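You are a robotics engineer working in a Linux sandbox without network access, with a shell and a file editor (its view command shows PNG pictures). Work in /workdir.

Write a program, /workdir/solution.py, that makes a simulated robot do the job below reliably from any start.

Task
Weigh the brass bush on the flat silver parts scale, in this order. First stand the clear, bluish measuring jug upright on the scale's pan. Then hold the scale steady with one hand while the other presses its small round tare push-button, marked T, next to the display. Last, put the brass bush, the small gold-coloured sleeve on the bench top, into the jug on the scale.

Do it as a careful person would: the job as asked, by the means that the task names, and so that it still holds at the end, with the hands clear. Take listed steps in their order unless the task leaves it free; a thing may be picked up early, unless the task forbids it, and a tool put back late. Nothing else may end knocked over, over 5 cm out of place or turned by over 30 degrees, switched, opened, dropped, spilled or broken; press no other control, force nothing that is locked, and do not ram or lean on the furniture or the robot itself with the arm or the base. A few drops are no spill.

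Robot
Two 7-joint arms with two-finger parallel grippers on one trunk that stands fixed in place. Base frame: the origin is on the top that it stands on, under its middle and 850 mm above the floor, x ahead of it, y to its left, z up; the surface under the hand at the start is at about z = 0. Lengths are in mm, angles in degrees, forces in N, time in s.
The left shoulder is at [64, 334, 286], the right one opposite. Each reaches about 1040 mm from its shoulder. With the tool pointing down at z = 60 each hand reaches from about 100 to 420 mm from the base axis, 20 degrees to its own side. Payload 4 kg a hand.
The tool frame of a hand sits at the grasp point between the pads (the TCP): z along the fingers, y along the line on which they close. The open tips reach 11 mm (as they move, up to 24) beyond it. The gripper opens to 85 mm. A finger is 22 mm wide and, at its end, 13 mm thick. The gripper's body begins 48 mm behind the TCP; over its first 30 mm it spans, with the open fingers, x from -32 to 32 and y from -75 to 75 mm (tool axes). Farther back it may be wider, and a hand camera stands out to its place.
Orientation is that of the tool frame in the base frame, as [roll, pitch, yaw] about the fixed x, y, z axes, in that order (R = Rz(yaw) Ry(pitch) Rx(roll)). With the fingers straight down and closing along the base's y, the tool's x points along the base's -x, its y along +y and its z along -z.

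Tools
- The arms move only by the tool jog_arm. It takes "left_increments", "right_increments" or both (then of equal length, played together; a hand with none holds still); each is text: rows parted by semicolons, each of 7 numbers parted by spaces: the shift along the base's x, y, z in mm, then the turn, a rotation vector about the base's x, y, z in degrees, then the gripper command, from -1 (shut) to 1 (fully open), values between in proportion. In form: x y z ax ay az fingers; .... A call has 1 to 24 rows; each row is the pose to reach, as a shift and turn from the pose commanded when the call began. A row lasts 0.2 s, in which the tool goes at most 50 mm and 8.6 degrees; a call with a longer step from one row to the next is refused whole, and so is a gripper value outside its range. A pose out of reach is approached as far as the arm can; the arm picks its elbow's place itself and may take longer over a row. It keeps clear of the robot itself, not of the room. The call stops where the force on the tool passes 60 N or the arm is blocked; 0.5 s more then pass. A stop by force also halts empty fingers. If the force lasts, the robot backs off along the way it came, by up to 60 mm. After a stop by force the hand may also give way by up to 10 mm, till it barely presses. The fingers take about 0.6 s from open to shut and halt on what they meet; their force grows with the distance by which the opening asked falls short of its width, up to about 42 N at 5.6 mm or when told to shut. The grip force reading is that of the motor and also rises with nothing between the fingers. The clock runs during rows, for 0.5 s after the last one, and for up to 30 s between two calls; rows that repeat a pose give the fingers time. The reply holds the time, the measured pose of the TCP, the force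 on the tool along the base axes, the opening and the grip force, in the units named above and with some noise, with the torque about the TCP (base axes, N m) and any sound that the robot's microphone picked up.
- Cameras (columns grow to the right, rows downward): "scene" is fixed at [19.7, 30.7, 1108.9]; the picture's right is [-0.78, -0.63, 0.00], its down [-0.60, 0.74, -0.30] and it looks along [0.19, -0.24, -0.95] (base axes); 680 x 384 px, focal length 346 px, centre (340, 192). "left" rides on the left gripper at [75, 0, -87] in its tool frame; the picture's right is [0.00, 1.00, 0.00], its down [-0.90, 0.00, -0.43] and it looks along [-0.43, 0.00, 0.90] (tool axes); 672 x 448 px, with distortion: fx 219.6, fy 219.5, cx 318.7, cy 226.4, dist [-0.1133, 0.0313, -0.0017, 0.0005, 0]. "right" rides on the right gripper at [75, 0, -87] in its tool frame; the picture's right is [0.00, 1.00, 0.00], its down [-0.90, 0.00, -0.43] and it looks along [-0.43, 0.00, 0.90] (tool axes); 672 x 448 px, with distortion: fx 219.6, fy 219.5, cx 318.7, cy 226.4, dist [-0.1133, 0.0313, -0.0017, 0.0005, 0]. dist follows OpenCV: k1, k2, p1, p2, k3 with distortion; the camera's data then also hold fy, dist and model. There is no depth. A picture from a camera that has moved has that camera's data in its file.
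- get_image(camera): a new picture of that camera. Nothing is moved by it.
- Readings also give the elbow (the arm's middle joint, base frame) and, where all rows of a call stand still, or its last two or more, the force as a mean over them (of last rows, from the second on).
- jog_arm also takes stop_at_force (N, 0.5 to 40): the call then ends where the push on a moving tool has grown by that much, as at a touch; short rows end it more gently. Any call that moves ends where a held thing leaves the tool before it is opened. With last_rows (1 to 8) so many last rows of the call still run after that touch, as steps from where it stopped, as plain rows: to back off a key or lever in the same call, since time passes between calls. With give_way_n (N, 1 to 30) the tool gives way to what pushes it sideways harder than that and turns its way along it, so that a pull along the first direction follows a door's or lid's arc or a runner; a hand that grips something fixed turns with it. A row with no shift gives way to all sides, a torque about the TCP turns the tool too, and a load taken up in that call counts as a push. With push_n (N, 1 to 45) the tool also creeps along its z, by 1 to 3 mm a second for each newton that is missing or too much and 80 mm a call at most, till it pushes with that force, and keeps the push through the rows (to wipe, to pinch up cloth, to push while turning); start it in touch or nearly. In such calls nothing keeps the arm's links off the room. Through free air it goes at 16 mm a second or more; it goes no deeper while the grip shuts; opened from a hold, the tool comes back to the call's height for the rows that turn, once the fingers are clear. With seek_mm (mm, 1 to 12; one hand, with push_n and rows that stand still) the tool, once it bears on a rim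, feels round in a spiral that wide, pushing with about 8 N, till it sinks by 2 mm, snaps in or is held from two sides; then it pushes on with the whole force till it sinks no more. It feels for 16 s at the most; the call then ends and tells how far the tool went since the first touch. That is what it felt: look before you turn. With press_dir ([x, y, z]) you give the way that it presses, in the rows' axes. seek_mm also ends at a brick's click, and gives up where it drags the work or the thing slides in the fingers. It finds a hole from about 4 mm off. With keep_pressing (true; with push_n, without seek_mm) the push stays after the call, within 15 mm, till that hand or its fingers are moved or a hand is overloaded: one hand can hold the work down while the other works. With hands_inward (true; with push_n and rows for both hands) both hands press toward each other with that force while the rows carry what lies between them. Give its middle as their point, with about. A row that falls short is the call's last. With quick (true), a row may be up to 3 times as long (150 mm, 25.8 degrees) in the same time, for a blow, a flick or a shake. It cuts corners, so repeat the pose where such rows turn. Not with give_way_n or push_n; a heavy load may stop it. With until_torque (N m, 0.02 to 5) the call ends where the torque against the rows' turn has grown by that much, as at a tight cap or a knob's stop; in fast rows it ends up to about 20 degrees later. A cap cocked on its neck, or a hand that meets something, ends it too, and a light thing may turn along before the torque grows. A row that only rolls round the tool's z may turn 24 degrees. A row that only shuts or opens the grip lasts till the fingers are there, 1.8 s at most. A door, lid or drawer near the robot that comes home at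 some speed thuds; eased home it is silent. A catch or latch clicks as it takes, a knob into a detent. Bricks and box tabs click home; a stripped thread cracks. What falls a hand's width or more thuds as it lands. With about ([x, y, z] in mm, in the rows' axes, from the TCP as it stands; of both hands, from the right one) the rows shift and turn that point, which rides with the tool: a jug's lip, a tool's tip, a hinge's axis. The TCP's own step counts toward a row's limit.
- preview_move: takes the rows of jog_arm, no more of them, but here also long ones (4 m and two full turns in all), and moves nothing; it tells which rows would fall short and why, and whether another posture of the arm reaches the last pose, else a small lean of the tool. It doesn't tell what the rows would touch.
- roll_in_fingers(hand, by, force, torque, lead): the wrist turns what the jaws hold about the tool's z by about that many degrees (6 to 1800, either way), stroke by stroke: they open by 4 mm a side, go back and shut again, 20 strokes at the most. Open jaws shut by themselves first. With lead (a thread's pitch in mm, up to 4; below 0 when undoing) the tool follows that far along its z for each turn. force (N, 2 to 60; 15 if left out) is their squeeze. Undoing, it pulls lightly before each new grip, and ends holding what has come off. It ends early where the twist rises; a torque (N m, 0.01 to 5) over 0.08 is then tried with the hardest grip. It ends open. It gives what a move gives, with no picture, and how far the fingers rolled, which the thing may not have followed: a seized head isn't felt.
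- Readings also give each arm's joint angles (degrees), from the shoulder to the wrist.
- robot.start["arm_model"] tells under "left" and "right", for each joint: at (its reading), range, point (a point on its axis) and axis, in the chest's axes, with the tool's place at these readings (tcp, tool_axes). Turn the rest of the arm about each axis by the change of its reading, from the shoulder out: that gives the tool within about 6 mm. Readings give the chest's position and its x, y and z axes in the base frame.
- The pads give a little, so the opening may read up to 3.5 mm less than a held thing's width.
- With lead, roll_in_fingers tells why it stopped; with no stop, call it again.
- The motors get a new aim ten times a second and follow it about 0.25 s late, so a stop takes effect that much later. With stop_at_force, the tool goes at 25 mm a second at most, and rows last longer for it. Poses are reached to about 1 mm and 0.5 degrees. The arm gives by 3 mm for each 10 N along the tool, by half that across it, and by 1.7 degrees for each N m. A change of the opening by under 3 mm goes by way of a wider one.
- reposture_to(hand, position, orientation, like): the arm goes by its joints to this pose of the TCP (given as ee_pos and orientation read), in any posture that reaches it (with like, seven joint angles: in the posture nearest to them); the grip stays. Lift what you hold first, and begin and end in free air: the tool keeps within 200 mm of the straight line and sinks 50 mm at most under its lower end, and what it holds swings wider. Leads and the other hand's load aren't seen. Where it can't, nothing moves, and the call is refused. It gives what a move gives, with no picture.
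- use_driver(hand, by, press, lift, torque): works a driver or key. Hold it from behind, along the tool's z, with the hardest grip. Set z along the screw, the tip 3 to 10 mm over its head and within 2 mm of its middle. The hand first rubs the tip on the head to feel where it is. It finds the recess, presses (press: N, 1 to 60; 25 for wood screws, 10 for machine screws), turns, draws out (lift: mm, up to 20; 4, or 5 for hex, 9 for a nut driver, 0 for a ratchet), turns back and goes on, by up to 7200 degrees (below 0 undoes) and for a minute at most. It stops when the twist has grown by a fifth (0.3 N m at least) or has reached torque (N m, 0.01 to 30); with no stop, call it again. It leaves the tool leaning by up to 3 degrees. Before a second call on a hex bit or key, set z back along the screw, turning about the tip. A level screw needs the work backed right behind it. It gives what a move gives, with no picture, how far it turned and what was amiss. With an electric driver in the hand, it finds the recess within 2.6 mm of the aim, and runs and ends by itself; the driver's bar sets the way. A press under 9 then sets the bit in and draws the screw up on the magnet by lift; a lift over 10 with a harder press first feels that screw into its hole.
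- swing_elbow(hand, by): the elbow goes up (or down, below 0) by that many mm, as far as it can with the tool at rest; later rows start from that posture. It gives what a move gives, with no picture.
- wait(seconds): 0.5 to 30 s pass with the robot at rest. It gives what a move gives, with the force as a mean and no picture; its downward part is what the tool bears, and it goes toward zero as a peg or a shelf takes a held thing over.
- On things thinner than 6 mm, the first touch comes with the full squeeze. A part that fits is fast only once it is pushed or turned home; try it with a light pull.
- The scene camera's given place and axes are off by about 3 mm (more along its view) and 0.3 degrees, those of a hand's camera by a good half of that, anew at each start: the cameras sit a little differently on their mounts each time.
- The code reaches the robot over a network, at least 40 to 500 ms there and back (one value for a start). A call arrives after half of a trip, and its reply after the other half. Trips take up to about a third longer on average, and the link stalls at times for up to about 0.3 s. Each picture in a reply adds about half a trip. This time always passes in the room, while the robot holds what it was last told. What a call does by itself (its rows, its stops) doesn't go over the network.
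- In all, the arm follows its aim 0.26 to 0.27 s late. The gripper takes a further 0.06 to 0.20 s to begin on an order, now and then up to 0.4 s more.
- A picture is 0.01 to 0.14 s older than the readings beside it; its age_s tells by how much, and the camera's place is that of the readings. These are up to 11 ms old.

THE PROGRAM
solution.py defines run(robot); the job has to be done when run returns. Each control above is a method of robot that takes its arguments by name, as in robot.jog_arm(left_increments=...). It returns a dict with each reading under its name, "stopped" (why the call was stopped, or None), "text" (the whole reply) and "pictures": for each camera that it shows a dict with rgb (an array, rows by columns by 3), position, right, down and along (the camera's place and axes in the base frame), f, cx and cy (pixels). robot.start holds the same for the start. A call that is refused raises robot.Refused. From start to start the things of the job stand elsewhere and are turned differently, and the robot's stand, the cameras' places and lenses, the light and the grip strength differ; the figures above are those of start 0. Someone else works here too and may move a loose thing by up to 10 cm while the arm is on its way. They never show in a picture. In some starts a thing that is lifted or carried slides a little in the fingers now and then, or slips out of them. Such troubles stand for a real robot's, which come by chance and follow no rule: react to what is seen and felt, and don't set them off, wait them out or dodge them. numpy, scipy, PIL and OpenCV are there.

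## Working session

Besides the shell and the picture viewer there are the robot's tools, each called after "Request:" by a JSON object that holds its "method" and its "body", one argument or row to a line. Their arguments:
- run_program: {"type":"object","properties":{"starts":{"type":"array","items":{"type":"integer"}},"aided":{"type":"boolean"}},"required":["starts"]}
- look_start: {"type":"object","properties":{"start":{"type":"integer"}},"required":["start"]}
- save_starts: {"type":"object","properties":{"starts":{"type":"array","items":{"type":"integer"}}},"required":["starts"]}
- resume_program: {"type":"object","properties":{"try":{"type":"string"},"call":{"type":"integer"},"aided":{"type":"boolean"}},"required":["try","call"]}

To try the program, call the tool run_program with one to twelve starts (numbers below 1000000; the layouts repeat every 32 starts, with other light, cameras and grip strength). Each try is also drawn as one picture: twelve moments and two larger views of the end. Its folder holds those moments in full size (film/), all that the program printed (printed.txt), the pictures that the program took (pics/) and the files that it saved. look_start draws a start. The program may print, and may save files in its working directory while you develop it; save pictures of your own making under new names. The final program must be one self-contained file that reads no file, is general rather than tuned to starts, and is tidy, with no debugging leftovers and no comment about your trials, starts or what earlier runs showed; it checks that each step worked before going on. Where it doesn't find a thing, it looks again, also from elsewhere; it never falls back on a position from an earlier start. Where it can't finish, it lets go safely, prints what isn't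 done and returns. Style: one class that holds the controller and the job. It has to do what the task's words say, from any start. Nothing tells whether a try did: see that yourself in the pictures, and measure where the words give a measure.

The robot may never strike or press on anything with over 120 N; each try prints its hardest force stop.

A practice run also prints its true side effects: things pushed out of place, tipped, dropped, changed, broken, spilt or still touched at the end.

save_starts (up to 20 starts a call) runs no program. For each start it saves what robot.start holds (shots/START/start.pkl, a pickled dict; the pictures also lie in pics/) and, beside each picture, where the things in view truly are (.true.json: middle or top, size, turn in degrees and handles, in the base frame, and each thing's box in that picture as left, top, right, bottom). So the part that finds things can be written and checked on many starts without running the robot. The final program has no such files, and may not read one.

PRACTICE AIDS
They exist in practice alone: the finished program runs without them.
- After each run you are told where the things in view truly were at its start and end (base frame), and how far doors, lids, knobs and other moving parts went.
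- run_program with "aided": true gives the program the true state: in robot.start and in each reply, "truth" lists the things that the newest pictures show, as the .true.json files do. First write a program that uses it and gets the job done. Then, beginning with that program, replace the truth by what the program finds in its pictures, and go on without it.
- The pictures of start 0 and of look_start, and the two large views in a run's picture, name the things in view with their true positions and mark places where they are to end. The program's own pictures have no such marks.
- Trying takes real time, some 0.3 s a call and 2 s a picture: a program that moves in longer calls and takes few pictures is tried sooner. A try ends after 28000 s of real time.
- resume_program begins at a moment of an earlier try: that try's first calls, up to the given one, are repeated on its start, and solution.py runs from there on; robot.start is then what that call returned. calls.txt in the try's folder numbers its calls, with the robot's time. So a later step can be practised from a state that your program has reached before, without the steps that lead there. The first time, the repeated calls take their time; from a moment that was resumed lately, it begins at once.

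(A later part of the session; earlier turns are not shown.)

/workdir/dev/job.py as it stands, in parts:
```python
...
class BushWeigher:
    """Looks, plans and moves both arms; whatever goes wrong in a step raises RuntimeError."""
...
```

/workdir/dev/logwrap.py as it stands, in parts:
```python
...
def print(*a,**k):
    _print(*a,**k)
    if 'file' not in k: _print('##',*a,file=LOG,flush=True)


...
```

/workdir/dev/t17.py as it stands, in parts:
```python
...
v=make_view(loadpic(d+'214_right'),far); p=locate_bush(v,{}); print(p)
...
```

```bash
cd /workdir; sed -n 860,1220p solution.py
```

```text
    def search(self, name):
        """If a thing is lost, look for it from above."""
        if name in self.lost and not any(self.spot([name], [hand, "scene"])
                                         for hand in self.lookouts(self.search_points(name))):
            raise RuntimeError(f"the {name} cannot be found")

    # ------------------------------------------------------------ moving
    def jog(self, hand, rows, **options):
        """Play rows of shift and turn; returns why the call stopped, if it did."""
        command = 2 * self.opening[hand] / FULL_OPENING - 1
        text = ";".join(" ".join(f"{value:.3f}" for value in (*row, command)) for row in rows)
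        self.state = self.robot.jog_arm(**{f"{hand}_increments": text}, **options)
        self.check_load(hand)
        return self.state["stopped"]

    def shift(self, hand, target, speed=120.0, **options):
        """Move the tool in a straight line; tells whether a touch that it felt for stopped it."""
        here = self.pose(hand)
        spin = Rotation.from_matrix(pose_axes(target) @ pose_axes(here).T).as_rotvec(degrees=True)
        move = np.concatenate([target[:3] - here[:3], spin])
        count = max(np.linalg.norm(move[:3]) / (0.2 * speed), np.linalg.norm(spin) / 5)
        count = min(int(count) + 1, 24)
        stopped = self.jog(hand, np.linspace(0, move, count + 1)[1:], **options)
        touched = bool(stopped) and "stop_at_force" in options
        if not touched and np.linalg.norm(self.pose(hand)[:3] - target[:3]) > 6:
            raise self.mishap(hand, f"the {hand} hand fell short of its aim")
        return touched

    def rise(self, hand, height, speed=70.0):
        self.shift(hand, raised(self.pose(hand), height), speed)

    def retreat(self, hand):
        """Go straight back up to where the hand is known to be free."""
        for _ in range(2):  # The first move after a slip is cut short.
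            height = self.free_height[hand] - self.pose(hand)[2]
            if height > 3:
                self.jog(hand, np.linspace(0, [0, 0, height, 0, 0, 0], int(height / 15) + 2)[1:])
        self.free_height[hand] = 0.0

    def set_opening(self, hand, opening):
        if opening != self.opening[hand]:
            self.opening[hand] = opening
            self.jog(hand, np.zeros((1, 6)))

    def wait(self, seconds):
        self.state = self.robot.wait(seconds=seconds)

    def follow(self, hand, corners):
        """Go through these postures, in steps short enough to stay on the planned path."""
        for corner in corners:
            start = self.joints(hand)
            if self.lowest(hand, corner) < JUG_HEIGHT + SCALE_TOP < self.lowest(hand, start):
                self.mind_jug(hand)
            count = int(np.abs(corner - start)[:6].max() / 55) + 1
            for joints in np.linspace(start, corner, count + 1)[1:]:
                position, axes = tool_frame(hand, joints)
                orientation = Rotation.from_matrix(axes).as_euler("xyz", degrees=True)
                try:
                    self.state = self.robot.reposture_to(
                        hand=hand, position=position.tolist(), orientation=orientation.tolist(),
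                        like=joints.tolist())
                except self.robot.Refused as refusal:
                    raise self.mishap(hand, f"a move was refused: {refusal}", joints) from refusal
                self.free_height[hand] = position[2]
                self.check_load(hand)
                if self.state["stopped"]:
                    raise self.mishap(hand, f"the {hand} arm was stopped: {self.state['stopped']}")

    def parked(self, hand):
        """A posture with the hand raised on its own side, out of the other arm's way."""
        joints = self.joints(hand)
        if np.abs(joints - PARKED)[:6].max() < 8:
            return joints
        return np.append(PARKED[:6], np.clip(joints[6], -150, 150))

    def travel(self, goals):
        """Take the arms to these postures, in an order in which neither blocks the other.

        An arm that has no goal is parked.
        """
        a, b = sorted(((hand, goals.get(hand, self.parked(hand))) for hand in HANDS),
                      key=lambda move: move[0] in goals)
        a_aside, b_aside = ((hand, self.parked(hand)) for hand, _ in (a, b))
        for moves in ([a, b], [b, a], [b_aside, a, b], [a_aside, b, a],
                      [a_aside, b_aside, a, b], [b_aside, a_aside, b, a]):
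            routes = self.routes(moves)
            if routes is not None:
                for hand, corners in routes:
                    self.follow(hand, corners)
                return
        for hand, goal in goals.items():
            self.failed_postures[hand].append(goal)
        raise RuntimeError("the arms have no free way")

    # ------------------------------------------------------------ planning
    def clearance(self, hand, balls, partner, touching=None):
        """Least gap from an arm's balls to the robot, the bench and the known things.

        touching is the name of a thing that the fingers may meet, and how far the rest of the
        hand may go down into it.
        """
        fixed = [TRUNK_BALLS, mirrored(self.other(hand), COLUMN_BALLS)]
        gap = gaps(balls, np.vstack(fixed + ([] if partner is None else [partner]))).min(-1)
        lower, upper = balls[..., UPPER_ARM_BALLS + 3:, :], balls[..., :UPPER_ARM_BALLS, :]
        gap = np.minimum(gap, gaps(lower, mirrored(hand, COLUMN_BALLS)).min(-1))
        gap = np.minimum(gap, gaps(lower, upper).min(-1))
        body = balls[..., :BODY_BALLS, :]
        gap = np.minimum(gap, (body[..., 2] - body[..., 3]).min(-1) - SCALE_TOP)
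        for name in POSTS.keys() & self.places.keys():
            posts = np.c_[on_thing(self.places[name], POSTS[name][:, :3]), POSTS[name][:, 3:]]
            if touching and name == touching[0]:
                near = 2 * post_gaps(body, posts - [0, 0, touching[1], 0, 0])
            else:
                near = post_gaps(balls, posts)
            gap = np.minimum(gap, near.min(-1))
        return gap

    def clutter_cost(self, balls):
        """How near the balls come to space that other things on the bench may fill."""
        cells = np.moveaxis((balls[..., :3] - CELLS[0, 0, 0]) / CELL, -1, 0)
        gap = ndimage.map_coordinates(self.clutter_distance, cells, order=1, mode="nearest")
        gap += np.maximum(balls[..., 2] - CLUTTER_TOP, 0) - balls[..., 3]
        return 12 * np.sqrt((shortfall(np.maximum(gap, -15), 30) ** 2).sum(-1))

    def from_mishaps(self, hand, joints):
        """Degrees from postures to each one in which something has gone wrong."""
        failed = np.reshape(self.failed_postures[hand], (-1, 7))
        return np.abs(joints[:, None] - failed).max(-1)

    def posture_cost(self, hand, joints, tool, partner, touching=None):
        """How cramped postures are; infinite for those that cannot be used."""
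        cost = np.full(joints.shape[:-1], np.inf)
        usable = joint_room(joints) > 2.5
        parts = [np.zeros(0)]
        for start in range(0, usable.sum(), 1000):
            chunk = joints[usable][start:start + 1000]
            balls = arm_balls(hand, chunk, tool)
            gap = self.clearance(hand, balls, partner, touching)
            part = (40 * shortfall(joint_room(chunk), 18) + 10 * shortfall(abs(chunk[:, 5]), 20)
                    + 50 * shortfall(gap, 40) + 250 * shortfall(gap, 13) + self.clutter_cost(balls)
                    + 80 * shortfall(self.from_mishaps(hand, chunk), 40).sum(-1))
            parts.append(np.where(gap > 3, part, np.inf))
        cost[usable] = np.concatenate(parts)
        return cost

    def rate_poses(self, hand, poses, hover, tool, partner, touching=None, start=None):
        """Cost of coming down onto each pose from above, and the postures above and on it."""
        joints = solve_arm(hand, raised(poses, hover)[:, None], ARM_STYLES)
        natural = (joint_room(joints) > 2.5) & (np.abs(joints[..., [2, 4]]).max(-1) < 115)
        index, style = np.nonzero(natural)
        above = joints[index, style]
        pairs = np.stack([above, nudge_arm(hand, poses[index], above)], 1)
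        cost = self.posture_cost(hand, pairs, tool, partner, touching).max(-1)
        cost += 0.1 * np.abs(ARM_STYLES[style, 0]) + 0.05 * np.abs(above[:, [2, 4]]).sum(-1)
        if start is not None:
            cost += 0.04 * np.abs(above - start).max(-1)
        best_cost, best = np.full(len(poses), np.inf), np.zeros((len(poses), 2, 7))
        for k in np.argsort(-cost):
            best_cost[index[k]], best[index[k]] = cost[k], pairs[k]
        return best_cost, best

    def parked_partner(self, hand):
        return arm_balls(self.other(hand), PARKED, hand_balls(FULL_OPENING))

    def lowest(self, hand, joints):
        """Height of the lowest point of the forearm, the hand and its load."""
        balls = arm_balls(hand, joints, self.tool(hand))[..., UPPER_ARM_BALLS - 2:, :]
        return (balls[..., 2] - balls[..., 3]).min(-1)

    def gap(self, hand, joints):
        return self.clearance(hand, arm_balls(hand, joints, self.tool(hand)),
                              self.arm(self.other(hand)))

    def is_free(self, hand, corners, margin):
        """Whether a path keeps a margin, its height and clear of mishaps, wherever its ends do."""
        path = joint_path(corners)
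        room, height = joint_room(path), self.lowest(hand, path)
        near_mishap = self.from_mishaps(hand, path) < 12
        if (room.min() < min(2, room[[0, -1]].min())
                or height.min() < min(CLUTTER_TOP, height[[0, -1]].min() - 6)
                or (near_mishap & ~near_mishap[0] & ~near_mishap[-1]).any()):
            return False
        gap = self.gap(hand, path)
        return gap.min() > min(margin, gap[[0, -1]].min() - 3)

    def way_up(self, hand, joints):
        """Postures from this one steeply up to above all clutter."""
        reach, angle, righting = combinations((0, 25, 55), range(0, 360, 45), (0, 12))
        corners = [joints]
        while self.lowest(hand, corners[-1]) < CLUTTER_TOP:
            pose = pose_from(*tool_frame(hand, corners[-1]))
            poses = np.tile(raised(pose, min(55, CLUTTER_TOP + 15 - self.lowest(hand, corners[-1]))),
                            (len(reach), 1))
            poses[:, :3] += reach[:, None] * heading(angle)
            poses[:, 5] -= np.clip(pose[5], -righting, righting)
            options = nudge_arm(hand, poses, np.tile(corners[-1], (len(poses), 1)))
            cost = 0.1 * (reach + righting) + self.posture_cost(
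                hand, options, self.tool(hand), self.arm(self.other(hand)))
            free = (options[k] for k in ranked(cost)
                    if self.is_free(hand, [corners[-1], options[k]], 12))
            corners.append(next(free, None))
            if corners[-1] is None or len(corners) > 12:
                raise RuntimeError(f"the {hand} arm has no way up")
        return self.straightened(hand, corners)

    def straightened(self, hand, corners):
        """Leave out the corners that hardly change a path."""
        def clutter(some):
            return self.clutter_cost(arm_balls(hand, joint_path(some), self.tool(hand))).max()

        kept, index = [corners[0]], 0
        while index < len(corners) - 1:
            for end in range(len(corners) - 1, index, -1):
                short = [corners[index], corners[end]]
                if end == index + 1 or (self.is_free(hand, short, 20)
                                        and clutter(short) < clutter(corners[index:end + 1]) + 2):
                    break
            kept.append(corners[end])
            index = end
        return kept

    def way_across(self, hand, first, last):
        """Postures to pass between two high ones, so as to miss the robot itself."""
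        spread = np.array([35, 25, 30, 25, 20, 25, 10.0]) * self.random.uniform(0.2, 1.5, (800, 1))
        vias = (first + last) / 2 + spread * self.random.normal(size=spread.shape)
        vias = vias[(joint_room(vias) > 8) & (self.lowest(hand, vias) > CLUTTER_TOP)]
        vias = vias[self.gap(hand, vias) > 35]
        length = np.linalg.norm(vias - first, axis=-1) + np.linalg.norm(vias - last, axis=-1)
        for detour in itertools.chain([[]], vias[np.argsort(length), None], zip(vias, vias[1:])):
            if self.is_free(hand, [first, *detour, last], 25):
                return list(detour)
        raise RuntimeError(f"the {hand} arm has no way across")

    def route(self, hand, goal):
        """Postures that lead to goal: up, across above all clutter, and down."""
        start = self.joints(hand)
        if np.abs(goal - start).max() < 1.5:
            return []
        if gaps(arm_balls(hand, goal, self.tool(hand)), self.arm(self.other(hand))).min() < 6:
            raise RuntimeError(f"the other arm is in the {hand} one's place")
        track = tool_frame(hand, joint_path([start, goal]))[0]
        if (apart(track, track[-1]).max() < 110 and np.abs(goal - start).max() < 60
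                and self.is_free(hand, [start, goal], 20)):
            return [goal]
        up, down = self.way_up(hand, start), self.way_up(hand, goal)[::-1]
        return up[1:] + self.way_across(hand, up[-1], down[0]) + down

    def routes(self, moves):
        """Routes for moves in a row, each planned for where the others leave the arms, or None."""
        readings, routes = self.state, []
        try:
            for hand, goal in moves:
                routes.append((hand, self.route(hand, goal)))
                self.state = {**self.state, f"{hand}_joint angles": goal}
        except RuntimeError:
            return None
        finally:
            self.state = readings
        return routes

    def low_route(self, hand, goal):
        """Cost and postures of the best way to carry a load to goal, low over the bench."""
        start = self.joints(hand)
        ends = pose_from(*tool_frame(hand, np.array([start, goal])))
        yaws = np.unwrap(pose_from(*tool_frame(hand, joint_path([start, goal])))[:, 3], period=360)
        ends[:, 3] = yaws[[0, -1]]
        length = max(apart(*ends), 1.0)
        count = int(max(length / 150, np.abs(goal - start)[:6].max() / 35)) + 1
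        climbs = [(0.0, 1.0)]
        if ends[1, 2] > ends[0, 2] + 40:
            climbs = [(max(1 - 220 / length, 0), max(1 - 150 / length, 0.01)),
                      (0.0, np.clip(1 - 150 / length, 0.01, 0.15))]
        best = np.inf, None
        for early, climb in enumerate(climbs):
            share = np.linspace(0, 1, max(count, 2) + 1)
            share = np.union1d(share[np.abs(share[:, None] - climb).min(-1) > 0.1], [0, *climb, 1])
            guide = start + np.outer(share, goal - start)
            bow = np.outer(np.sin(np.pi * share), heading(bearing(ends[1] - ends[0]) + 90))
            for bulge in (0, -50, 50, -110, 110, -180, 180, -260, 260):
                poses = ends[0] + np.outer(share, ends[1] - ends[0])
                poses[:, :3] += bulge * bow
                poses[:, 2] = np.interp(share, climb, ends[:, 2])
                corners = nudge_arm(hand, poses, guide)
                if np.isnan(corners).any() or np.abs(np.diff(corners[:, :6], axis=0)).max() > 54:
                    continue
                path = joint_path(corners)
                gap = self.gap(hand, path)
                path = path[np.argmax((gap > 3) | (gap < gap[0] - 3)):]  # A tight spot may be left.
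                cost = self.posture_cost(hand, path, self.tool(hand), self.arm(self.other(hand)))
                cost = (cost.max() + cost.mean()) / 2 + 0.05 * abs(bulge) + 6 * early
                if cost < best[0]:
                    best = cost, corners[1:]
        return best

    def carry(self, hand, poses, hover, extra_cost, touching=None):
        """Carry the load to above the best of these poses; returns that pose's index."""
        tool = self.tool(hand)
        cost, joints = self.rate_poses(hand, poses, hover, tool, self.arm(self.other(hand)),
                                       touching, self.joints(hand))
        cost += extra_cost
        routes = {k: self.low_route(hand, joints[k, 0]) for k in ranked(cost)[:4]}
        if not routes:
            raise RuntimeError(f"the {hand} hand cannot get there with its load")
        best = min(routes, key=lambda k: cost[k] + routes[k][0])
        if not np.isfinite(routes[best][0]):
            self.travel({hand: joints[best, 0]})
        elif self.load[hand]["name"] == "jug":
            self.feel_way(hand, routes[best][1])
        else:
            self.follow(hand, routes[best][1])
        return best

    def feel_way(self, hand, corners):
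        """Take the jug through these postures so slowly that a touch stops it."""
        self.check_jug_hangs(hand)
        for corner in corners:
            met = self.shift(hand, pose_from(*tool_frame(hand, corner)), speed=25, stop_at_force=3)
            self.check_jug_hangs(hand)
            if met:
                raise self.mishap(hand, "the jug met something on its way")
            self.free_height[hand] = self.pose(hand)[2]
            if np.abs(corner - self.joints(hand)).max() > 6:
                self.follow(hand, [corner])

    # ------------------------------------------------------------ picking up and letting go
    def pick_up(self, name, plan, opening, hover, widths):
        """Come down on a thing while watching it, and grip it."""
        hand, above, grasp_pose = plan
        planned = self.places[name]
        self.set_opening(hand, opening)
        self.travel({hand: above})
        for height in (hover - 22, 0.0):
            self.confirm(name, hand)
            self.check_unmoved(name, planned, 20, 20 if name == "jug" else 180)
            place = np.append(self.places[name][:3], planned[3])
            if self.shift(hand, raised(grasp_pose(place), height), speed=25, stop_at_force=5):
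                raise self.mishap(hand, f"the fingers met something on the way down to the {name}")
        self.spot([name], [hand])
        self.check_unmoved(name, place, 12)
        self.set_opening(hand, 0.0)
        if not widths[0] < self.width(hand) < widths[1]:
            self.set_opening(hand, opening)
            raise self.mishap(hand, f"the fingers missed the {name}")
        here = self.pose(hand)
        balls = placed(HELD_BALLS[name], place[:3] - here[:3], turn(2, place[3]))
        self.load[hand] = {"name": name, "width": self.width(hand), "from": here, "place": place,
                           "balls": placed(balls, np.zeros(3), pose_axes(here).T), "go back": True}
        del self.places[name]

    def place_under(self, hand):
        """Where the load would stand if it were lowered."""
        load, pose = self.load[hand], self.pose(hand)
        turned = pose[3] - load["from"][3]
        position = pose[:3] + turn(2, turned) @ (load["place"][:3] - load["from"][:3])
        return standing(np.append(position, load["place"][3] + turned), self.places["scale"])

    def forget_load(self, hand):
        """From now on expect the load to stand under the hand, till a picture shows it."""
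        name, place = self.load[hand]["name"], self.place_under(hand)
        self.places[name], self.load[hand] = place, None
        self.lost.add(name)
```

```bash
cd /workdir; sed -n 1220,1600p solution.py
```

```text
        self.lost.add(name)
        self.free_height[hand] = max(self.free_height[hand], place[2] + POSTS[name][0, 2] + 60)

    def check_load(self, hand):
        load = self.load[hand]
        if load is not None and self.width(hand) < 0.4 * load["width"]:
            self.forget_load(hand)
            raise RuntimeError(f"the {load['name']} slipped out of the {hand} hand")

    def check_jug_hangs(self, hand):
        """A jug that has slid down onto the bench is to be let go there, if clear of the scale."""
        self.wait(0.5)
        self.check_load(hand)
        if self.state[f"{hand}_mean force"][2] > -JUG_WEIGHT / 2:
            foot = within_thing(self.places["scale"], self.place_under(hand)[:3])
            self.load[hand]["go back"] &= (np.abs(foot[:2]) < SCALE_HALF + JUG_FOOT).all()
            raise RuntimeError("the jug has slid down in the fingers")

    def let_go(self, hand):
        self.forget_load(hand)
        self.set_opening(hand, self.width(hand) + 30)
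        self.retreat(hand)

    def put_back(self, hand):
        """Set the load down about where it was taken from or, if it is not to go back, right here."""
        load = self.load[hand]
        if load["go back"]:
            load["go back"] = False
            self.rise(hand, 20.0)
            aside = np.vstack([np.zeros(3), 40 * heading(np.arange(0, 360, 45))])
            self.carry(hand, load["from"] + np.c_[aside, 0 * aside], 58.0, 60 * aside.any(-1))
        floor = self.pose(hand)
        floor[2] = load["from"][2] - load["place"][2] - 25
        self.shift(hand, floor, speed=20, stop_at_force=3)
        self.let_go(hand)

    def recover(self):
        """Set down whatever is held and lift both hands off the work."""
        for hand in HANDS:
            if self.load[hand] is not None:
                self.put_back(hand)
            self.retreat(hand)

    # ------------------------------------------------------------ step 1: the jug
    def jug_targets(self):
        """Places for the jug on the pan, and a cost for a handle that points at the display."""
        scale, turns = self.places["scale"], np.arange(-180.0, 180.0, 30.0)
        places = np.c_[np.tile(on_thing(scale, PAN), (len(turns), 1)), scale[3] + 90 + turns]
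        return places, 20 * (turns / 180) ** 2

    def plan_pinch(self):
        """The hand for the jug, its posture above it, and the pinch as a function of its place."""
        grasps = combinations((-120, -90, -60, 60, 90, 120), (1, -1), (0, -14, 14, -28, 28))
        targets, target_cost = self.jug_targets()
        pinches = pinch_pose(self.places["jug"], grasps)
        tool, options = hand_balls(self.PINCH_OPENING), []
        for hand in HANDS:
            cost, joints = self.rate_poses(hand, pinches, self.JUG_HOVER, tool,
                                           self.parked_partner(hand), ("jug", 0), self.joints(hand))
            cost += 0.6 * np.abs(grasps[2])
            options += [(cost[k], hand, joints[k, 0], grasps[:, k])
                        for k in np.nonzero(np.isfinite(cost))[0]]
        best = np.inf, None
        for cost, hand, above, grasp in sorted(options, key=lambda option: option[0]):
            if cost > best[0]:
                break
            onward, _ = self.rate_poses(hand, pinch_pose(targets, grasp), self.JUG_CARRY - SCALE_TOP,
                                        tool, self.parked_partner(hand), ("jug", 0), above)
            if cost + (onward + target_cost).min() < best[0]:
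                best = cost + (onward + target_cost).min(), (hand, above, grasp)
        if best[1] is None:
            raise RuntimeError("no hand can take the jug to the scale")
        hand, above, grasp = best[1]
        return hand, above, lambda place: pinch_pose(place, grasp)

    def stand_jug_on_scale(self):
        hand, _, grasp_pose = plan = self.plan_pinch()
        self.pick_up("jug", plan, self.PINCH_OPENING, self.JUG_HOVER, (1.8, 12.0))
        self.rise(hand, self.JUG_CARRY - self.load[hand]["place"][2])
        hover = self.JUG_CARRY - SCALE_TOP
        for _ in range(self.TRIES):
            targets, cost = self.jug_targets()
            choice = self.carry(hand, grasp_pose(targets), hover, cost)
            self.confirm("scale", hand)
            target = np.append(on_thing(self.places["scale"], PAN), targets[choice, 3])
            if apart(target, targets[choice]) > 20:
                continue
            self.shift(hand, raised(grasp_pose(target), hover))
            touched = self.shift(hand, raised(grasp_pose(target), -25), speed=12, stop_at_force=3)
            self.spot(["scale"], [hand])
            if touched and apart(target, on_thing(self.places["scale"], PAN)) < 14:
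                self.let_go(hand)
                return
            self.retreat(hand)
        raise RuntimeError("the jug cannot be set on the pan")

    # ------------------------------------------------------------ step 2: the tare
    def touches(self, hand, spots):
        """Ways to put the shut fingers on one of these spots of the scale, cheapest first.

        Each is its cost, the arm's balls there, the posture above, and the spot, yaw and lean.
        """
        scale, tool = self.places["scale"], hand_balls(0.0)
        index, turns, leans = combinations(range(len(spots)), range(0, 360, 18),
                                           (-34, -24, -15, 24, 34, 44, 55, 66))
        spots = spots[index.astype(int)]
        rear = spots[:, 1] > 0
        spots[:, 1] += rear * TIP_HALF_EDGE * np.abs(heading(turns)[:, 0])
        poses = touch_pose(on_thing(scale, spots), scale[3] + turns, leans)
        cost, joints = self.rate_poses(hand, poses, self.TOUCH_HOVER, tool, None,
                                       start=self.joints(hand))
        outward = -np.sign(leans) * heading(turns)[:, 1]
        rim_cost = np.where(outward > 0.8, 45 - 30 * outward, np.inf)
        cost += 0.2 * np.abs(leans) + np.where(rear, rim_cost, 0)
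        return [(cost[k], arm_balls(hand, joints[k, 1], tool), joints[k, 0],
                 (spots[k], poses[k, 3], leans[k])) for k in ranked(cost)]

    def plan_tare(self):
        """The holding hand, then the posture above and the touch for it and for the other hand."""
        best = np.inf, None
        for holder in HANDS:
            holds = self.touches(holder, HOLD_SPOTS)
            if not holds:
                continue
            hold_cost, hold_balls = (np.array([hold[k] for hold in holds]) for k in (0, 1))
            for press_cost, press_balls, *press in self.touches(self.other(holder), BUTTON[None]):
                gap = gaps(hold_balls, press_balls).min(-1)
                cost = np.where(gap > 10, press_cost + hold_cost + 60 * shortfall(gap, 55), np.inf)
                if cost.min() < best[0]:
                    best = cost.min(), (holder, holds[cost.argmin()][2:], press)
        if best[1] is None:
            raise RuntimeError("the two hands cannot reach the scale together")
        return best[1]

    def aim_at_scale(self, hand, touch, planned):
        """The pose for a touch, after a close look at the scale."""
        spot, yaw, lean = touch
        self.confirm("scale", hand)
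        self.check_unmoved("scale", planned, 18, 8)
        return touch_pose(on_thing(self.places["scale"], spot), yaw, lean)

    def hold_scale(self, hand, pose):
        if (self.shift(hand, raised(pose, 12), stop_at_force=4)
                or not self.shift(hand, raised(pose, -8), speed=8, stop_at_force=3)):
            raise self.mishap(hand, "the holding hand did not come down on the scale")
        self.jog(hand, np.zeros((8, 6)), push_n=self.HOLD_FORCE, press_dir=[0, 0, -1],
                 keep_pressing=True)
        self.check_hold(hand, pose)

    def check_hold(self, hand, pose):
        if (self.state[f"{hand}_contact_force"][2] < 0.4 * self.HOLD_FORCE
                or abs(self.pose(hand)[2] - pose[2]) > 8):
            raise self.mishap(hand, "the scale is not held")

    def press_button(self, hand, pose):
        """Press till the button clicks, trying close beside the aim if it does not."""
        for aside in [np.zeros(3), *(6 * heading(pose[3] + np.array([0, 180, 90, 270])))]:
            aim = pose + np.append(aside, np.zeros(3))
            if self.shift(hand, raised(aim, 7), speed=60, stop_at_force=4):
                break
            self.shift(hand, raised(aim, -8), speed=5, stop_at_force=6)
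            clicked = "click" in str(self.state.get("heard"))
            self.rise(hand, 10, speed=10)
            if clicked:
                return
        raise self.mishap(hand, "the tare button did not click")

    def display_is_zero(self):
        """Read the display, from above if need be; where it is illegible, the click must do."""
        scale = self.places["scale"]
        points = on_thing(scale, DISPLAY + [[0, -20, 0], [0, -110, 0]])
        for camera in itertools.chain(HANDS, self.lookouts(points)):
            zero = read_display(self.look(camera), scale)
            if zero is not None:
                return zero
        return True

    def tare(self):
        planned = self.places["scale"]
        holder, (over_hold, hold), (over_button, press) = self.plan_tare()
        presser = self.other(holder)
        for hand in HANDS:
            self.set_opening(hand, 0.0)
        self.travel({holder: over_hold, presser: over_button})
        pose = self.aim_at_scale(holder, hold, planned)
        self.hold_scale(holder, pose)
        self.press_button(presser, self.aim_at_scale(presser, press, self.places["scale"]))
        self.wait(2.0)  # The scale takes its zero a moment after the button is let go.
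        self.check_hold(holder, pose)
        self.jog(holder, np.outer(range(1, 7), [0, 0, 1, 0, 0, 0]))
        self.recover()
        self.tared = self.display_is_zero()
        if not self.tared:
            raise self.mishap(holder, "the display does not read zero", over_hold)

    # ------------------------------------------------------------ step 3: the bush
    def drop_poses(self, width):
        """Tool poses as deep in the tapering jug as leaves the fingers room to open, and their cost.

        They have most room when they close along the line from the handle to the spout.
        """
        jug = self.places["jug"]
        turns, leans = combinations(range(0, 360, 15), (0, -10, 10, -20, 20))
        roomy = np.abs(np.sin(np.radians(turns))) > 0.95
        mouth = jug[:3] + JUG_HEIGHT * UP - 3 * np.outer(roomy, heading(jug[3]))
        poses = make_pose(mouth, jug[3] + turns, 0.0, leans)
        depth = self.BUSH_DEPTH - 4.3 * max(width - 2 * BUSH_SLEEVE, 0) - np.abs(leans) - 14 * ~roomy
        poses[:, :2] += KNUCKLE_SETBACK * pose_axes(poses)[:, :2, 2]
        askew = np.minimum(np.abs(np.cos(np.radians(turns))), 0.5)
        cost = 0.8 * np.abs(leans) + 12 * askew + 8 * ~roomy
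        return raised(poses, -np.maximum(depth, 12)), cost

    def failed_yaws(self, place):
        """The yaws with which a hand has had a mishap right at this place."""
        poses = (pose_from(*tool_frame(hand, joints))
                 for hand in HANDS for joints in self.failed_postures[hand])
        return [pose[3] for pose in poses if np.linalg.norm(pose[:3] - place[:3]) < 70]

    def plan_bush_grip(self):
        """The hand for the bush, its posture above it, and the grip as a function of its place.

        Where the bush lies against something, the fingertips may take it from further back.
        """
        bush, tool, best = self.places["bush"], hand_balls(self.BUSH_OPENING), (np.inf, None)
        grasps = np.hstack([combinations(range(0, 360, 15), range(-48, 49, 12), [10]),
                            combinations(range(0, 360, 6), (-36, 50), (20, 29))])
        yaws, leans, setbacks = grasps
        grips = bush_pose(bush, grasps)
        gap = scale_gaps(placed(tool, grips[:, :3], pose_axes(grips)), self.places["scale"]).min(-1)
        grip_cost = 0.2 * np.abs(leans) + (leans / 9) ** 2 + (setbacks / 5) ** 2
        grip_cost += 50 * shortfall(gap, 12)
        for yaw in self.failed_yaws(bush):
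            grip_cost += 30 * np.cos(np.radians(yaws - yaw)) ** 4
        drops, drop_cost = self.drop_poses(2 * BUSH_SLEEVE)
        for hand in HANDS:
            partner = self.parked_partner(hand)
            cost, joints = self.rate_poses(hand, grips, self.BUSH_HOVER, tool, partner,
                                           ("bush", 0), self.joints(hand))
            onward, _ = self.rate_poses(hand, drops, self.DROP_HOVER, hand_balls(2 * BUSH_SLEEVE),
                                        partner, ("jug", self.BUSH_DEPTH))
            cost += grip_cost + (onward + drop_cost).min()
            if cost.min() < best[0]:
                best = cost.min(), (hand, joints[cost.argmin(), 0], grasps[:, cost.argmin()])
        if best[1] is None:
            raise RuntimeError("no hand can take the bush to the jug")
        hand, above, grasp = best[1]
        return hand, above, lambda place: bush_pose(place, grasp)

    def take_bush(self):
        """Lift the bush and return the hand; if it is caught by the flange, try other ways first."""
        hand, *_ = plan = self.plan_bush_grip()
        self.pick_up("bush", plan, self.BUSH_OPENING, self.BUSH_HOVER, (22.0, 51.0))
        self.locators["bush"] = locate_handled_bush
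        place = self.load[hand]["place"]
        if self.width(hand) > BUSH_SLEEVE + BUSH_FLANGE and len(self.failed_yaws(place)) < 3:
            self.forget_load(hand)
            self.set_opening(hand, self.BUSH_OPENING)
            raise self.mishap(hand, "the bush sits badly between the fingers")
        drawn_back = self.pose(hand)  # Away from what the bush may lie against.
        drawn_back[:2] += drawn_back[:2] - place[:2]
        for height in (10.0, 45.0):
            self.shift(hand, raised(drawn_back, height), speed=70)
        return hand

    def release_in_jug(self, hand):
        """Open the fingers no more than needed, for the jug is narrow, and draw them out."""
        width = self.width(hand)
        self.forget_load(hand)
        for extra in (4, 8, 14):
            self.set_opening(hand, width + extra)
            self.set_opening(hand, 10.0)
            if self.width(hand) < 16:
                break
            self.rise(hand, 20)
        self.retreat(hand)

    def put_bush_in_jug(self):
        hand = self.take_bush()
        for _ in range(self.TRIES):
            width = self.width(hand)
            poses, cost = self.drop_poses(width)
            choice = self.carry(hand, poses, self.DROP_HOVER, cost, ("jug", self.BUSH_DEPTH))
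            self.confirm("jug", hand)
            if not self.jug_is_on_pan():
                raise RuntimeError("the jug has left the middle of the pan")
            pose = self.drop_poses(width)[0][choice]
            if not alike(pose, poses[choice], 20, 20):
                continue
            self.shift(hand, raised(pose, self.DROP_HOVER - 8))
            touched = self.shift(hand, pose, speed=25, stop_at_force=3)
            depth = self.places["jug"][2] + JUG_HEIGHT - self.pose(hand)[2]
            if depth > 5:
                if touched:
                    self.rise(hand, min(depth, 35))
                self.release_in_jug(hand)
                return
            self.retreat(hand)
        raise RuntimeError("the bush does not go into the jug")

    # ------------------------------------------------------------ the whole job
    def do_next_step(self):
        """See which steps have worked so far, and do the first one that has not."""
        self.spot(LOCATORS, CAMERAS)
        self.search("scale")
        self.search("jug")
        self.steps_done = 0
        if not self.jug_is_on_pan():
            self.tared = self.tared and self.bush_is_in_jug()
            return self.stand_jug_on_scale()
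        self.steps_done = 1
        if not self.tared:
            return self.tare()
        self.steps_done = 2
        self.search("bush")
        if not self.bush_is_in_jug():
            return self.put_bush_in_jug()
        self.steps_done = 3

    def jug_is_on_pan(self):
        return apart(self.places["jug"], on_thing(self.places["scale"], PAN)) < 21

    def bush_is_in_jug(self):
        return alike(self.places["jug"], self.places.get("bush"), JUG_FOOT)

    def clear_hands(self):
        self.travel({})

    def attempt(self, action):
        """Free the hands and act; returns what went wrong, if anything."""
        try:
            self.recover()
            action()
        except (RuntimeError, self.robot.Refused) as trouble:
            print(f"Setback: {trouble}.")
            return str(trouble)
        return None

    def run(self):
        troubles = []
        for _ in range(self.ROUNDS):
            trouble = self.attempt(self.do_next_step)
            troubles += [trouble] if trouble else []
            if self.steps_done == len(self.STEPS) or troubles.count(trouble) == self.PATIENCE:
                break
        undone = list(self.STEPS[self.steps_done:])
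        if all(self.attempt(self.clear_hands) for _ in range(self.TRIES)):
            undone.append("clearing the hands")
        print("Not done: " + ", ".join(undone) + "." if undone else "Done.")


def run(robot):
    BushWeigher(robot).run()
```

```bash
cd /workdir; ls runs/074_start7169 runs/074_start7169/film; cut -c1-170 runs/074_start7170/calls.txt; cat dev/watch.py
```

```text
runs/074_start7169:
calls.txt
film
film.png
pics
printed.txt
solution.py

runs/074_start7169/film:
00_0s.png
01_14s.png
02_27s.png
03_50s.png
04_71s.png
05_95s.png
06_101s.png
07_123s.png
08_151s.png
09_179s.png
10_216s.png
11_233s.png
1 0.2 s get_image
2 0.5 s get_image
3 0.8 s get_image
4 6.9 s jog_arm
5 9.6 s reposture_to
6 12.0 s reposture_to
7 16.2 s reposture_to
8 18.2 s reposture_to
9 18.4 s get_image
10 20.6 s jog_arm
11 20.8 s get_image
12 25.2 s jog_arm
13 25.3 s get_image
14 27.5 s jog_arm
15 28.8 s jog_arm
16 30.6 s wait
17 36.0 s jog_arm
18 37.2 s wait
19 38.4 s reposture_to
20 43.8 s jog_arm
21 45.0 s wait
22 46.2 s reposture_to
23 51.7 s jog_arm
24 52.8 s wait
25 54.0 s reposture_to
26 54.1 s get_image
27 56.1 s jog_arm
28 58.6 s jog_arm
29 58.8 s get_image
30 61.2 s jog_arm
31 63.0 s jog_arm
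32 63.2 s get_image
33 63.5 s get_image
34 63.8 s get_image
35 71.7 s jog_arm
36 73.0 s jog_arm
37 76.3 s reposture_to
38 79.4 s reposture_to
39 79.5 s get_image
40 82.3 s reposture_to
41 84.2 s reposture_to
42 86.6 s reposture_to
43 86.7 s get_image
44 90.4 s reposture_to
45 90.5 s get_image
46 93.0 s jog_arm
47 95.7 s jog_arm
48 98.0 s jog_arm
49 98.1 s get_image
50 100.9 s jog_arm
51 104.6 s jog_arm
52 106.4 s jog_arm
53 109.1 s wait
54 110.9 s jog_arm
55 112.0 s jog_arm
56 113.3 s jog_arm
57 113.4 s get_image
58 113.8 s get_image
59 114.1 s get_image
60 114.4 s get_image
61 120.3 s jog_arm
62 122.8 s reposture_to
63 125.9 s reposture_to
64 128.7 s reposture_to
65 131.6 s reposture_to
66 133.9 s reposture_to
67 136.2 s reposture_to
68 136.3 s get_image
69 140.2 s reposture_to
70 140.4 s get_image
71 142.5 s jog_arm
72 142.7 s get_image
73 145.5 s jog_arm
74 145.7 s get_image
75 147.4 s jog_arm
76 148.3 s jog_arm
77 149.5 s jog_arm
78 152.1 s reposture_to
79 154.5 s reposture_to
80 155.7 s reposture_to
81 158.1 s reposture_to
82 158.2 s get_image
83 159.7 s jog_arm
84 164.5 s jog_arm
85 165.6 s jog_arm
86 166.6 s jog_arm
87 168.9 s jog_arm
88 169.0 s get_image
89 169.4 s get_image
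90 169.6 s get_image
91 175.7 s reposture_to
92 177.6 s reposture_to
93 179.4 s reposture_to


class Watch:
    def __init__(s,robot): s.r=robot; s.start=robot.start; s.Refused=robot.Refused; s.n=0; s.last=robot.start
    def __getattr__(s,name):
        f=getattr(s.r,name)
        def call(**kw):
            import sys
            s.n+=1; r=f(**kw)
            st=r.get('stopped')
            if name!='get_image':
                if st and 'as much as was asked' not in st and 'left the tool' not in st:
                    fr=sys._getframe(1); names=[]
                    while fr and len(names)<4: names.append(fr.f_code.co_name); fr=fr.f_back
                    h=kw.get('hand') or ('left' if 'left_increments' in kw else 'right')
                    print('STOP',s.n,names,st[:260],'| dt %.1f'%(r['t']-s.last['t']),[(x[h+'_ee_pos'],x[h+'_gripper_width'],x[h+'_contact_force']) for x in (s.last,r)] if 'left the' not in st and 'slipped' not in st else '',r.get('heard'))
                s.last=r
            return r
        return call


def run(robot):
    BushWeigher(Watch(robot)).run()
```

View /workdir/runs/074_start7170/film.png

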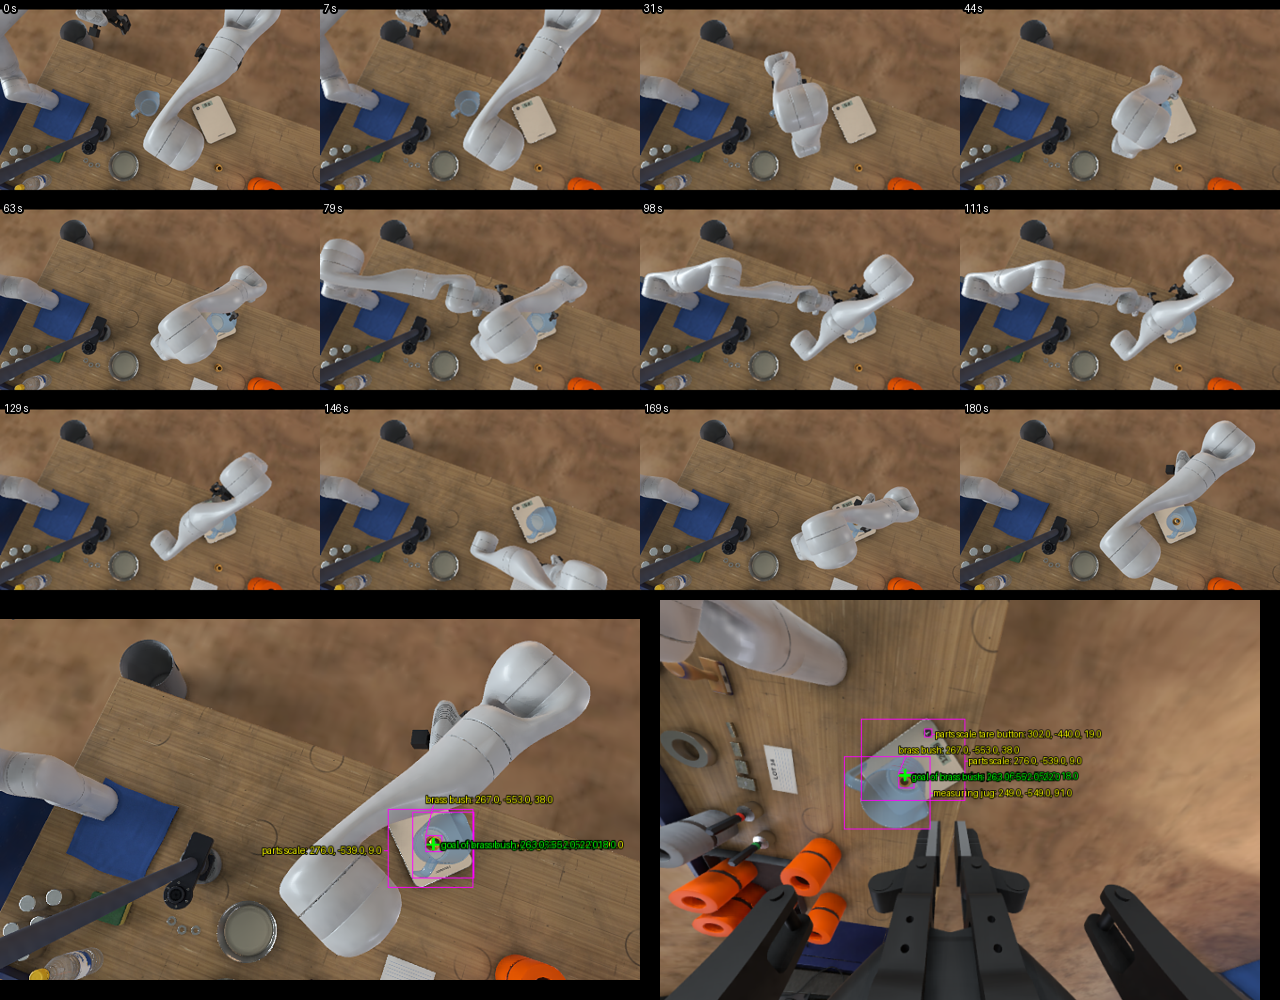

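```bash
cd /workdir; cat > dev/watch2.py <<'EOF'


class Watch:
    def __init__(s,robot): s.r=robot; s.start=robot.start; s.Refused=robot.Refused; s.n=0; s.last=robot.start; s.f=open('replies.txt','w')
    def __getattr__(s,name):
        f=getattr(s.r,name)
        def call(**kw):
            import sys
            s.n+=1; r=f(**kw)
            st=r.get('stopped')
            fr=sys._getframe(1); names=[]
            while fr and len(names)<4: names.append(fr.f_code.co_name); fr=fr.f_back
            s.f.write('### %d %s %s %s\n%s\n'%(s.n,name,names,{k:(v if not isinstance(v,str) else (v.count(';')+1,v.split(';')[-1])) for k,v in kw.items()},r.get('text'))); s.f.flush()
            if name!='get_image':
                if st and 'as much as was asked' not in st and 'left the tool' not in st:
                    h=kw.get('hand') or ('left' if 'left_increments' in kw else 'right')
                    print('STOP',s.n,names,st[:260],'| dt %.1f'%(r['t']-s.last['t']),[(x[h+'_ee_pos'],x[h+'_gripper_width'],x[h+'_contact_force']) for x in (s.last,r)],r.get('heard'))
                s.last=r
            return r
        return call


def run(robot):
    BushWeigher(Watch(robot)).run()
EOF
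cat dev/job.py dev/watch2.py > solution.py; cut -c1-170 runs/074_start7169/calls.txt | tr '\n' ';' | sed 's/ s / /g;s/reposture_to/R/g;s/get_image/I/g;s/jog_arm/J/g'
```

```text
1 0.3 I;2 0.8 I;3 1.4 I;4 8.3 J;5 11.1 R;6 13.6 R;7 16.4 R;8 19.2 R;9 21.2 R;10 21.5 I;11 24.3 J;12 24.7 I;13 26.8 J;14 27.1 I;15 27.6 I;16 28.2 I;17 35.4 R;18 35.7 I;19 38.5 J;20 38.8 I;21 43.6 J;22 43.9 I;23 46.2 J;24 47.7 J;25 49.8 wait;26 55.5 J;27 56.8 wait;28 62.6 J;29 63.9 wait;30 65.2 R;31 70.9 J;32 72.2 wait;33 73.7 R;34 79.5 J;35 80.8 wait;36 82.2 R;37 87.9 J;38 89.3 wait;39 89.6 I;40 91.9 J;41 94.9 J;42 95.2 I;43 97.9 J;44 100.2 J;45 100.5 I;46 101.1 I;47 101.6 I;48 108.8 J;49 110.2 J;50 114.8 R;51 119.1 R;52 119.4 I;53 122.5 R;54 124.5 R;55 128.1 R;56 128.5 I;57 132.5 R;58 132.8 I;59 135.9 J;60 138.9 J;61 141.3 J;62 141.6 I;63 144.7 J;64 148.8 J;65 150.9 J;66 153.7 wait;67 155.8 J;68 157.2 J;69 158.6 J;70 158.9 I;71 159.5 I;72 160.2 I;73 160.7 I;74 166.8 J;75 169.8 R;76 173.0 R;77 176.1 R;78 179.1 R;79 185.8 R;80 186.2 I;81 190.1 R;82 190.4 I;83 192.8 J;84 193.1 I;85 196.1 J;86 196.4 I;87 198.6 J;88 199.6 J;89 201.1 J;90 205.1 R;91 206.6 R;92 208.5 R;93 208.9 I;94 210.8 J;95 215.8 J;96 217.1 J;97 218.6 J;98 221.0 J;99 221.3 I;100 221.8 I;101 222.4 I;102 228.3 R;103 230.4 R;104 233.0 R;
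```

Request:
{"method": "run_program", "body": {
  "starts": [7169,7170,4098]
}}

```text
start 7169: the program ran to its end; ended at 218 s after 97 calls; force stops 0; side effects: none; picture: runs/075_start7169/film.png
truly, at the start (base frame, mm): measuring jug middle [254.0, -61.0, 73.0], turned 111.0 degrees; parts scale pan top [219.0, -611.0, 18.0], turned 103.0 degrees; parts scale middle [237.0, -607.0, 9.0], turned 103.0 degrees; parts scale tare button middle [309.0, -534.0, 19.0], slid to -0.0 (shut 0.0, open 2.0); brass bush middle [51.0, -711.0, 16.0], turned 96.0 degrees; jug top [259.0, -75.0, 4.0], turned 111.0 degrees
truly, at the end (base frame, mm): measuring jug middle [212.0, -601.0, 91.0], turned 133.0 degrees; parts scale pan top [219.0, -611.0, 18.0], turned 103.0 degrees; parts scale middle [237.0, -607.0, 9.0], turned 103.0 degrees; parts scale tare button middle [309.0, -534.0, 19.0], slid to -0.0 (shut 0.0, open 2.0); brass bush middle [223.0, -615.0, 38.0], turned 93.0 degrees; jug top [221.0, -612.0, 22.0], turned 133.0 degrees
truly, parts that move: parts scale tare button slides from 0 (shut) to 2 (open) mm: -0 at the start, -0 to 1.7 on the way, -0 at the end; left bench drawer slides from 0 (shut) to 380 (open) mm: 0 at the start, 0 to 0 on the way, 0 at the end
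Done.

start 7170: the program ran to its end; ended at 188 s after 98 calls; force stops 1, the hardest at 60 N; side effects: none; picture: runs/075_start7170/film.png
truly, at the start (base frame, mm): measuring jug middle [203.0, -180.0, 73.0], turned 150.0 degrees; parts scale pan top [263.0, -551.0, 18.0], turned 133.0 degrees; parts scale middle [276.0, -539.0, 9.0], turned 133.0 degrees; parts scale tare button middle [301.0, -440.0, 19.0], slid to -0.0 (shut 0.0, open 2.0); brass bush middle [45.0, -637.0, 16.0], turned -132.0 degrees; jug top [216.0, -187.0, 4.0], turned 150.0 degrees
truly, at the end (base frame, mm): measuring jug middle [248.0, -548.0, 91.0], turned 161.0 degrees; parts scale pan top [263.0, -551.0, 18.0], turned 133.0 degrees; parts scale middle [276.0, -539.0, 9.0], turned 133.0 degrees; parts scale tare button middle [301.0, -440.0, 19.0], slid to -0.0 (shut 0.0, open 2.0); brass bush middle [266.0, -554.0, 38.0], turned -25.0 degrees; jug top [262.0, -552.0, 22.0], turned 161.0 degrees
truly, parts that move: parts scale tare button slides from 0 (shut) to 2 (open) mm: -0 at the start, -0 to 1.4 on the way, -0 at the end; right bench drawer slides from 0 (shut) to 380 (open) mm: 0 at the start, 0 to 0 on the way, 0 at the end; left bench drawer slides from 0 (shut) to 380 (open) mm: 0 at the start, 0 to 0 on the way, 0 at the end
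Setback: the jug is not where it was seen before.
STOP 90 ['jog', 'set_opening', 'release_in_jug', 'put_bush_in_jug'] stopped in row 1 (right hand): the force on the tool passed its limit at 60 N (the readings are from after the stop); the commanded pose is now the measured one | dt 1.1 [([265.3, -555.0, 109.2], 29.3, [-1.0, 0.0, -1.0]), ([265.6, -555.3, 108.4], 38.3, [0.2, -0.7, -0.2])] None
Done.

start 4098: the program ran to its end; ended at 176 s after 94 calls; force stops 0; side effects: none; picture: runs/075_start4098/film.png
truly, at the start (base frame, mm): measuring jug middle [203.0, -180.0, 73.0], turned 150.0 degrees; parts scale pan top [263.0, -551.0, 18.0], turned 133.0 degrees; parts scale middle [276.0, -539.0, 9.0], turned 133.0 degrees; parts scale tare button middle [301.0, -440.0, 19.0], slid to -0.0 (shut 0.0, open 2.0); brass bush middle [45.0, -637.0, 16.0], turned -132.0 degrees; jug top [216.0, -187.0, 4.0], turned 150.0 degrees
truly, at the end (base frame, mm): measuring jug middle [248.0, -548.0, 91.0], turned 165.0 degrees; parts scale pan top [263.0, -551.0, 18.0], turned 133.0 degrees; parts scale middle [276.0, -539.0, 9.0], turned 133.0 degrees; parts scale tare button middle [301.0, -440.0, 19.0], slid to -0.0 (shut 0.0, open 2.0); brass bush middle [266.0, -553.0, 38.0], turned 3.0 degrees; jug top [262.0, -552.0, 22.0], turned 165.0 degrees
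truly, parts that move: parts scale tare button slides from 0 (shut) to 2 (open) mm: -0 at the start, -0 to 1.5 on the way, -0 at the end; right bench drawer slides from 0 (shut) to 380 (open) mm: 0 at the start, 0 to 0 on the way, 0 at the end; left bench drawer slides from 0 (shut) to 380 (open) mm: 0 at the start, 0 to 0 on the way, 0 at the end; spray degreaser trigger turns from 0 (shut) to 20 (open) degrees: -0 at the start, -0 to -0 on the way, -0 at the end
Done.
```

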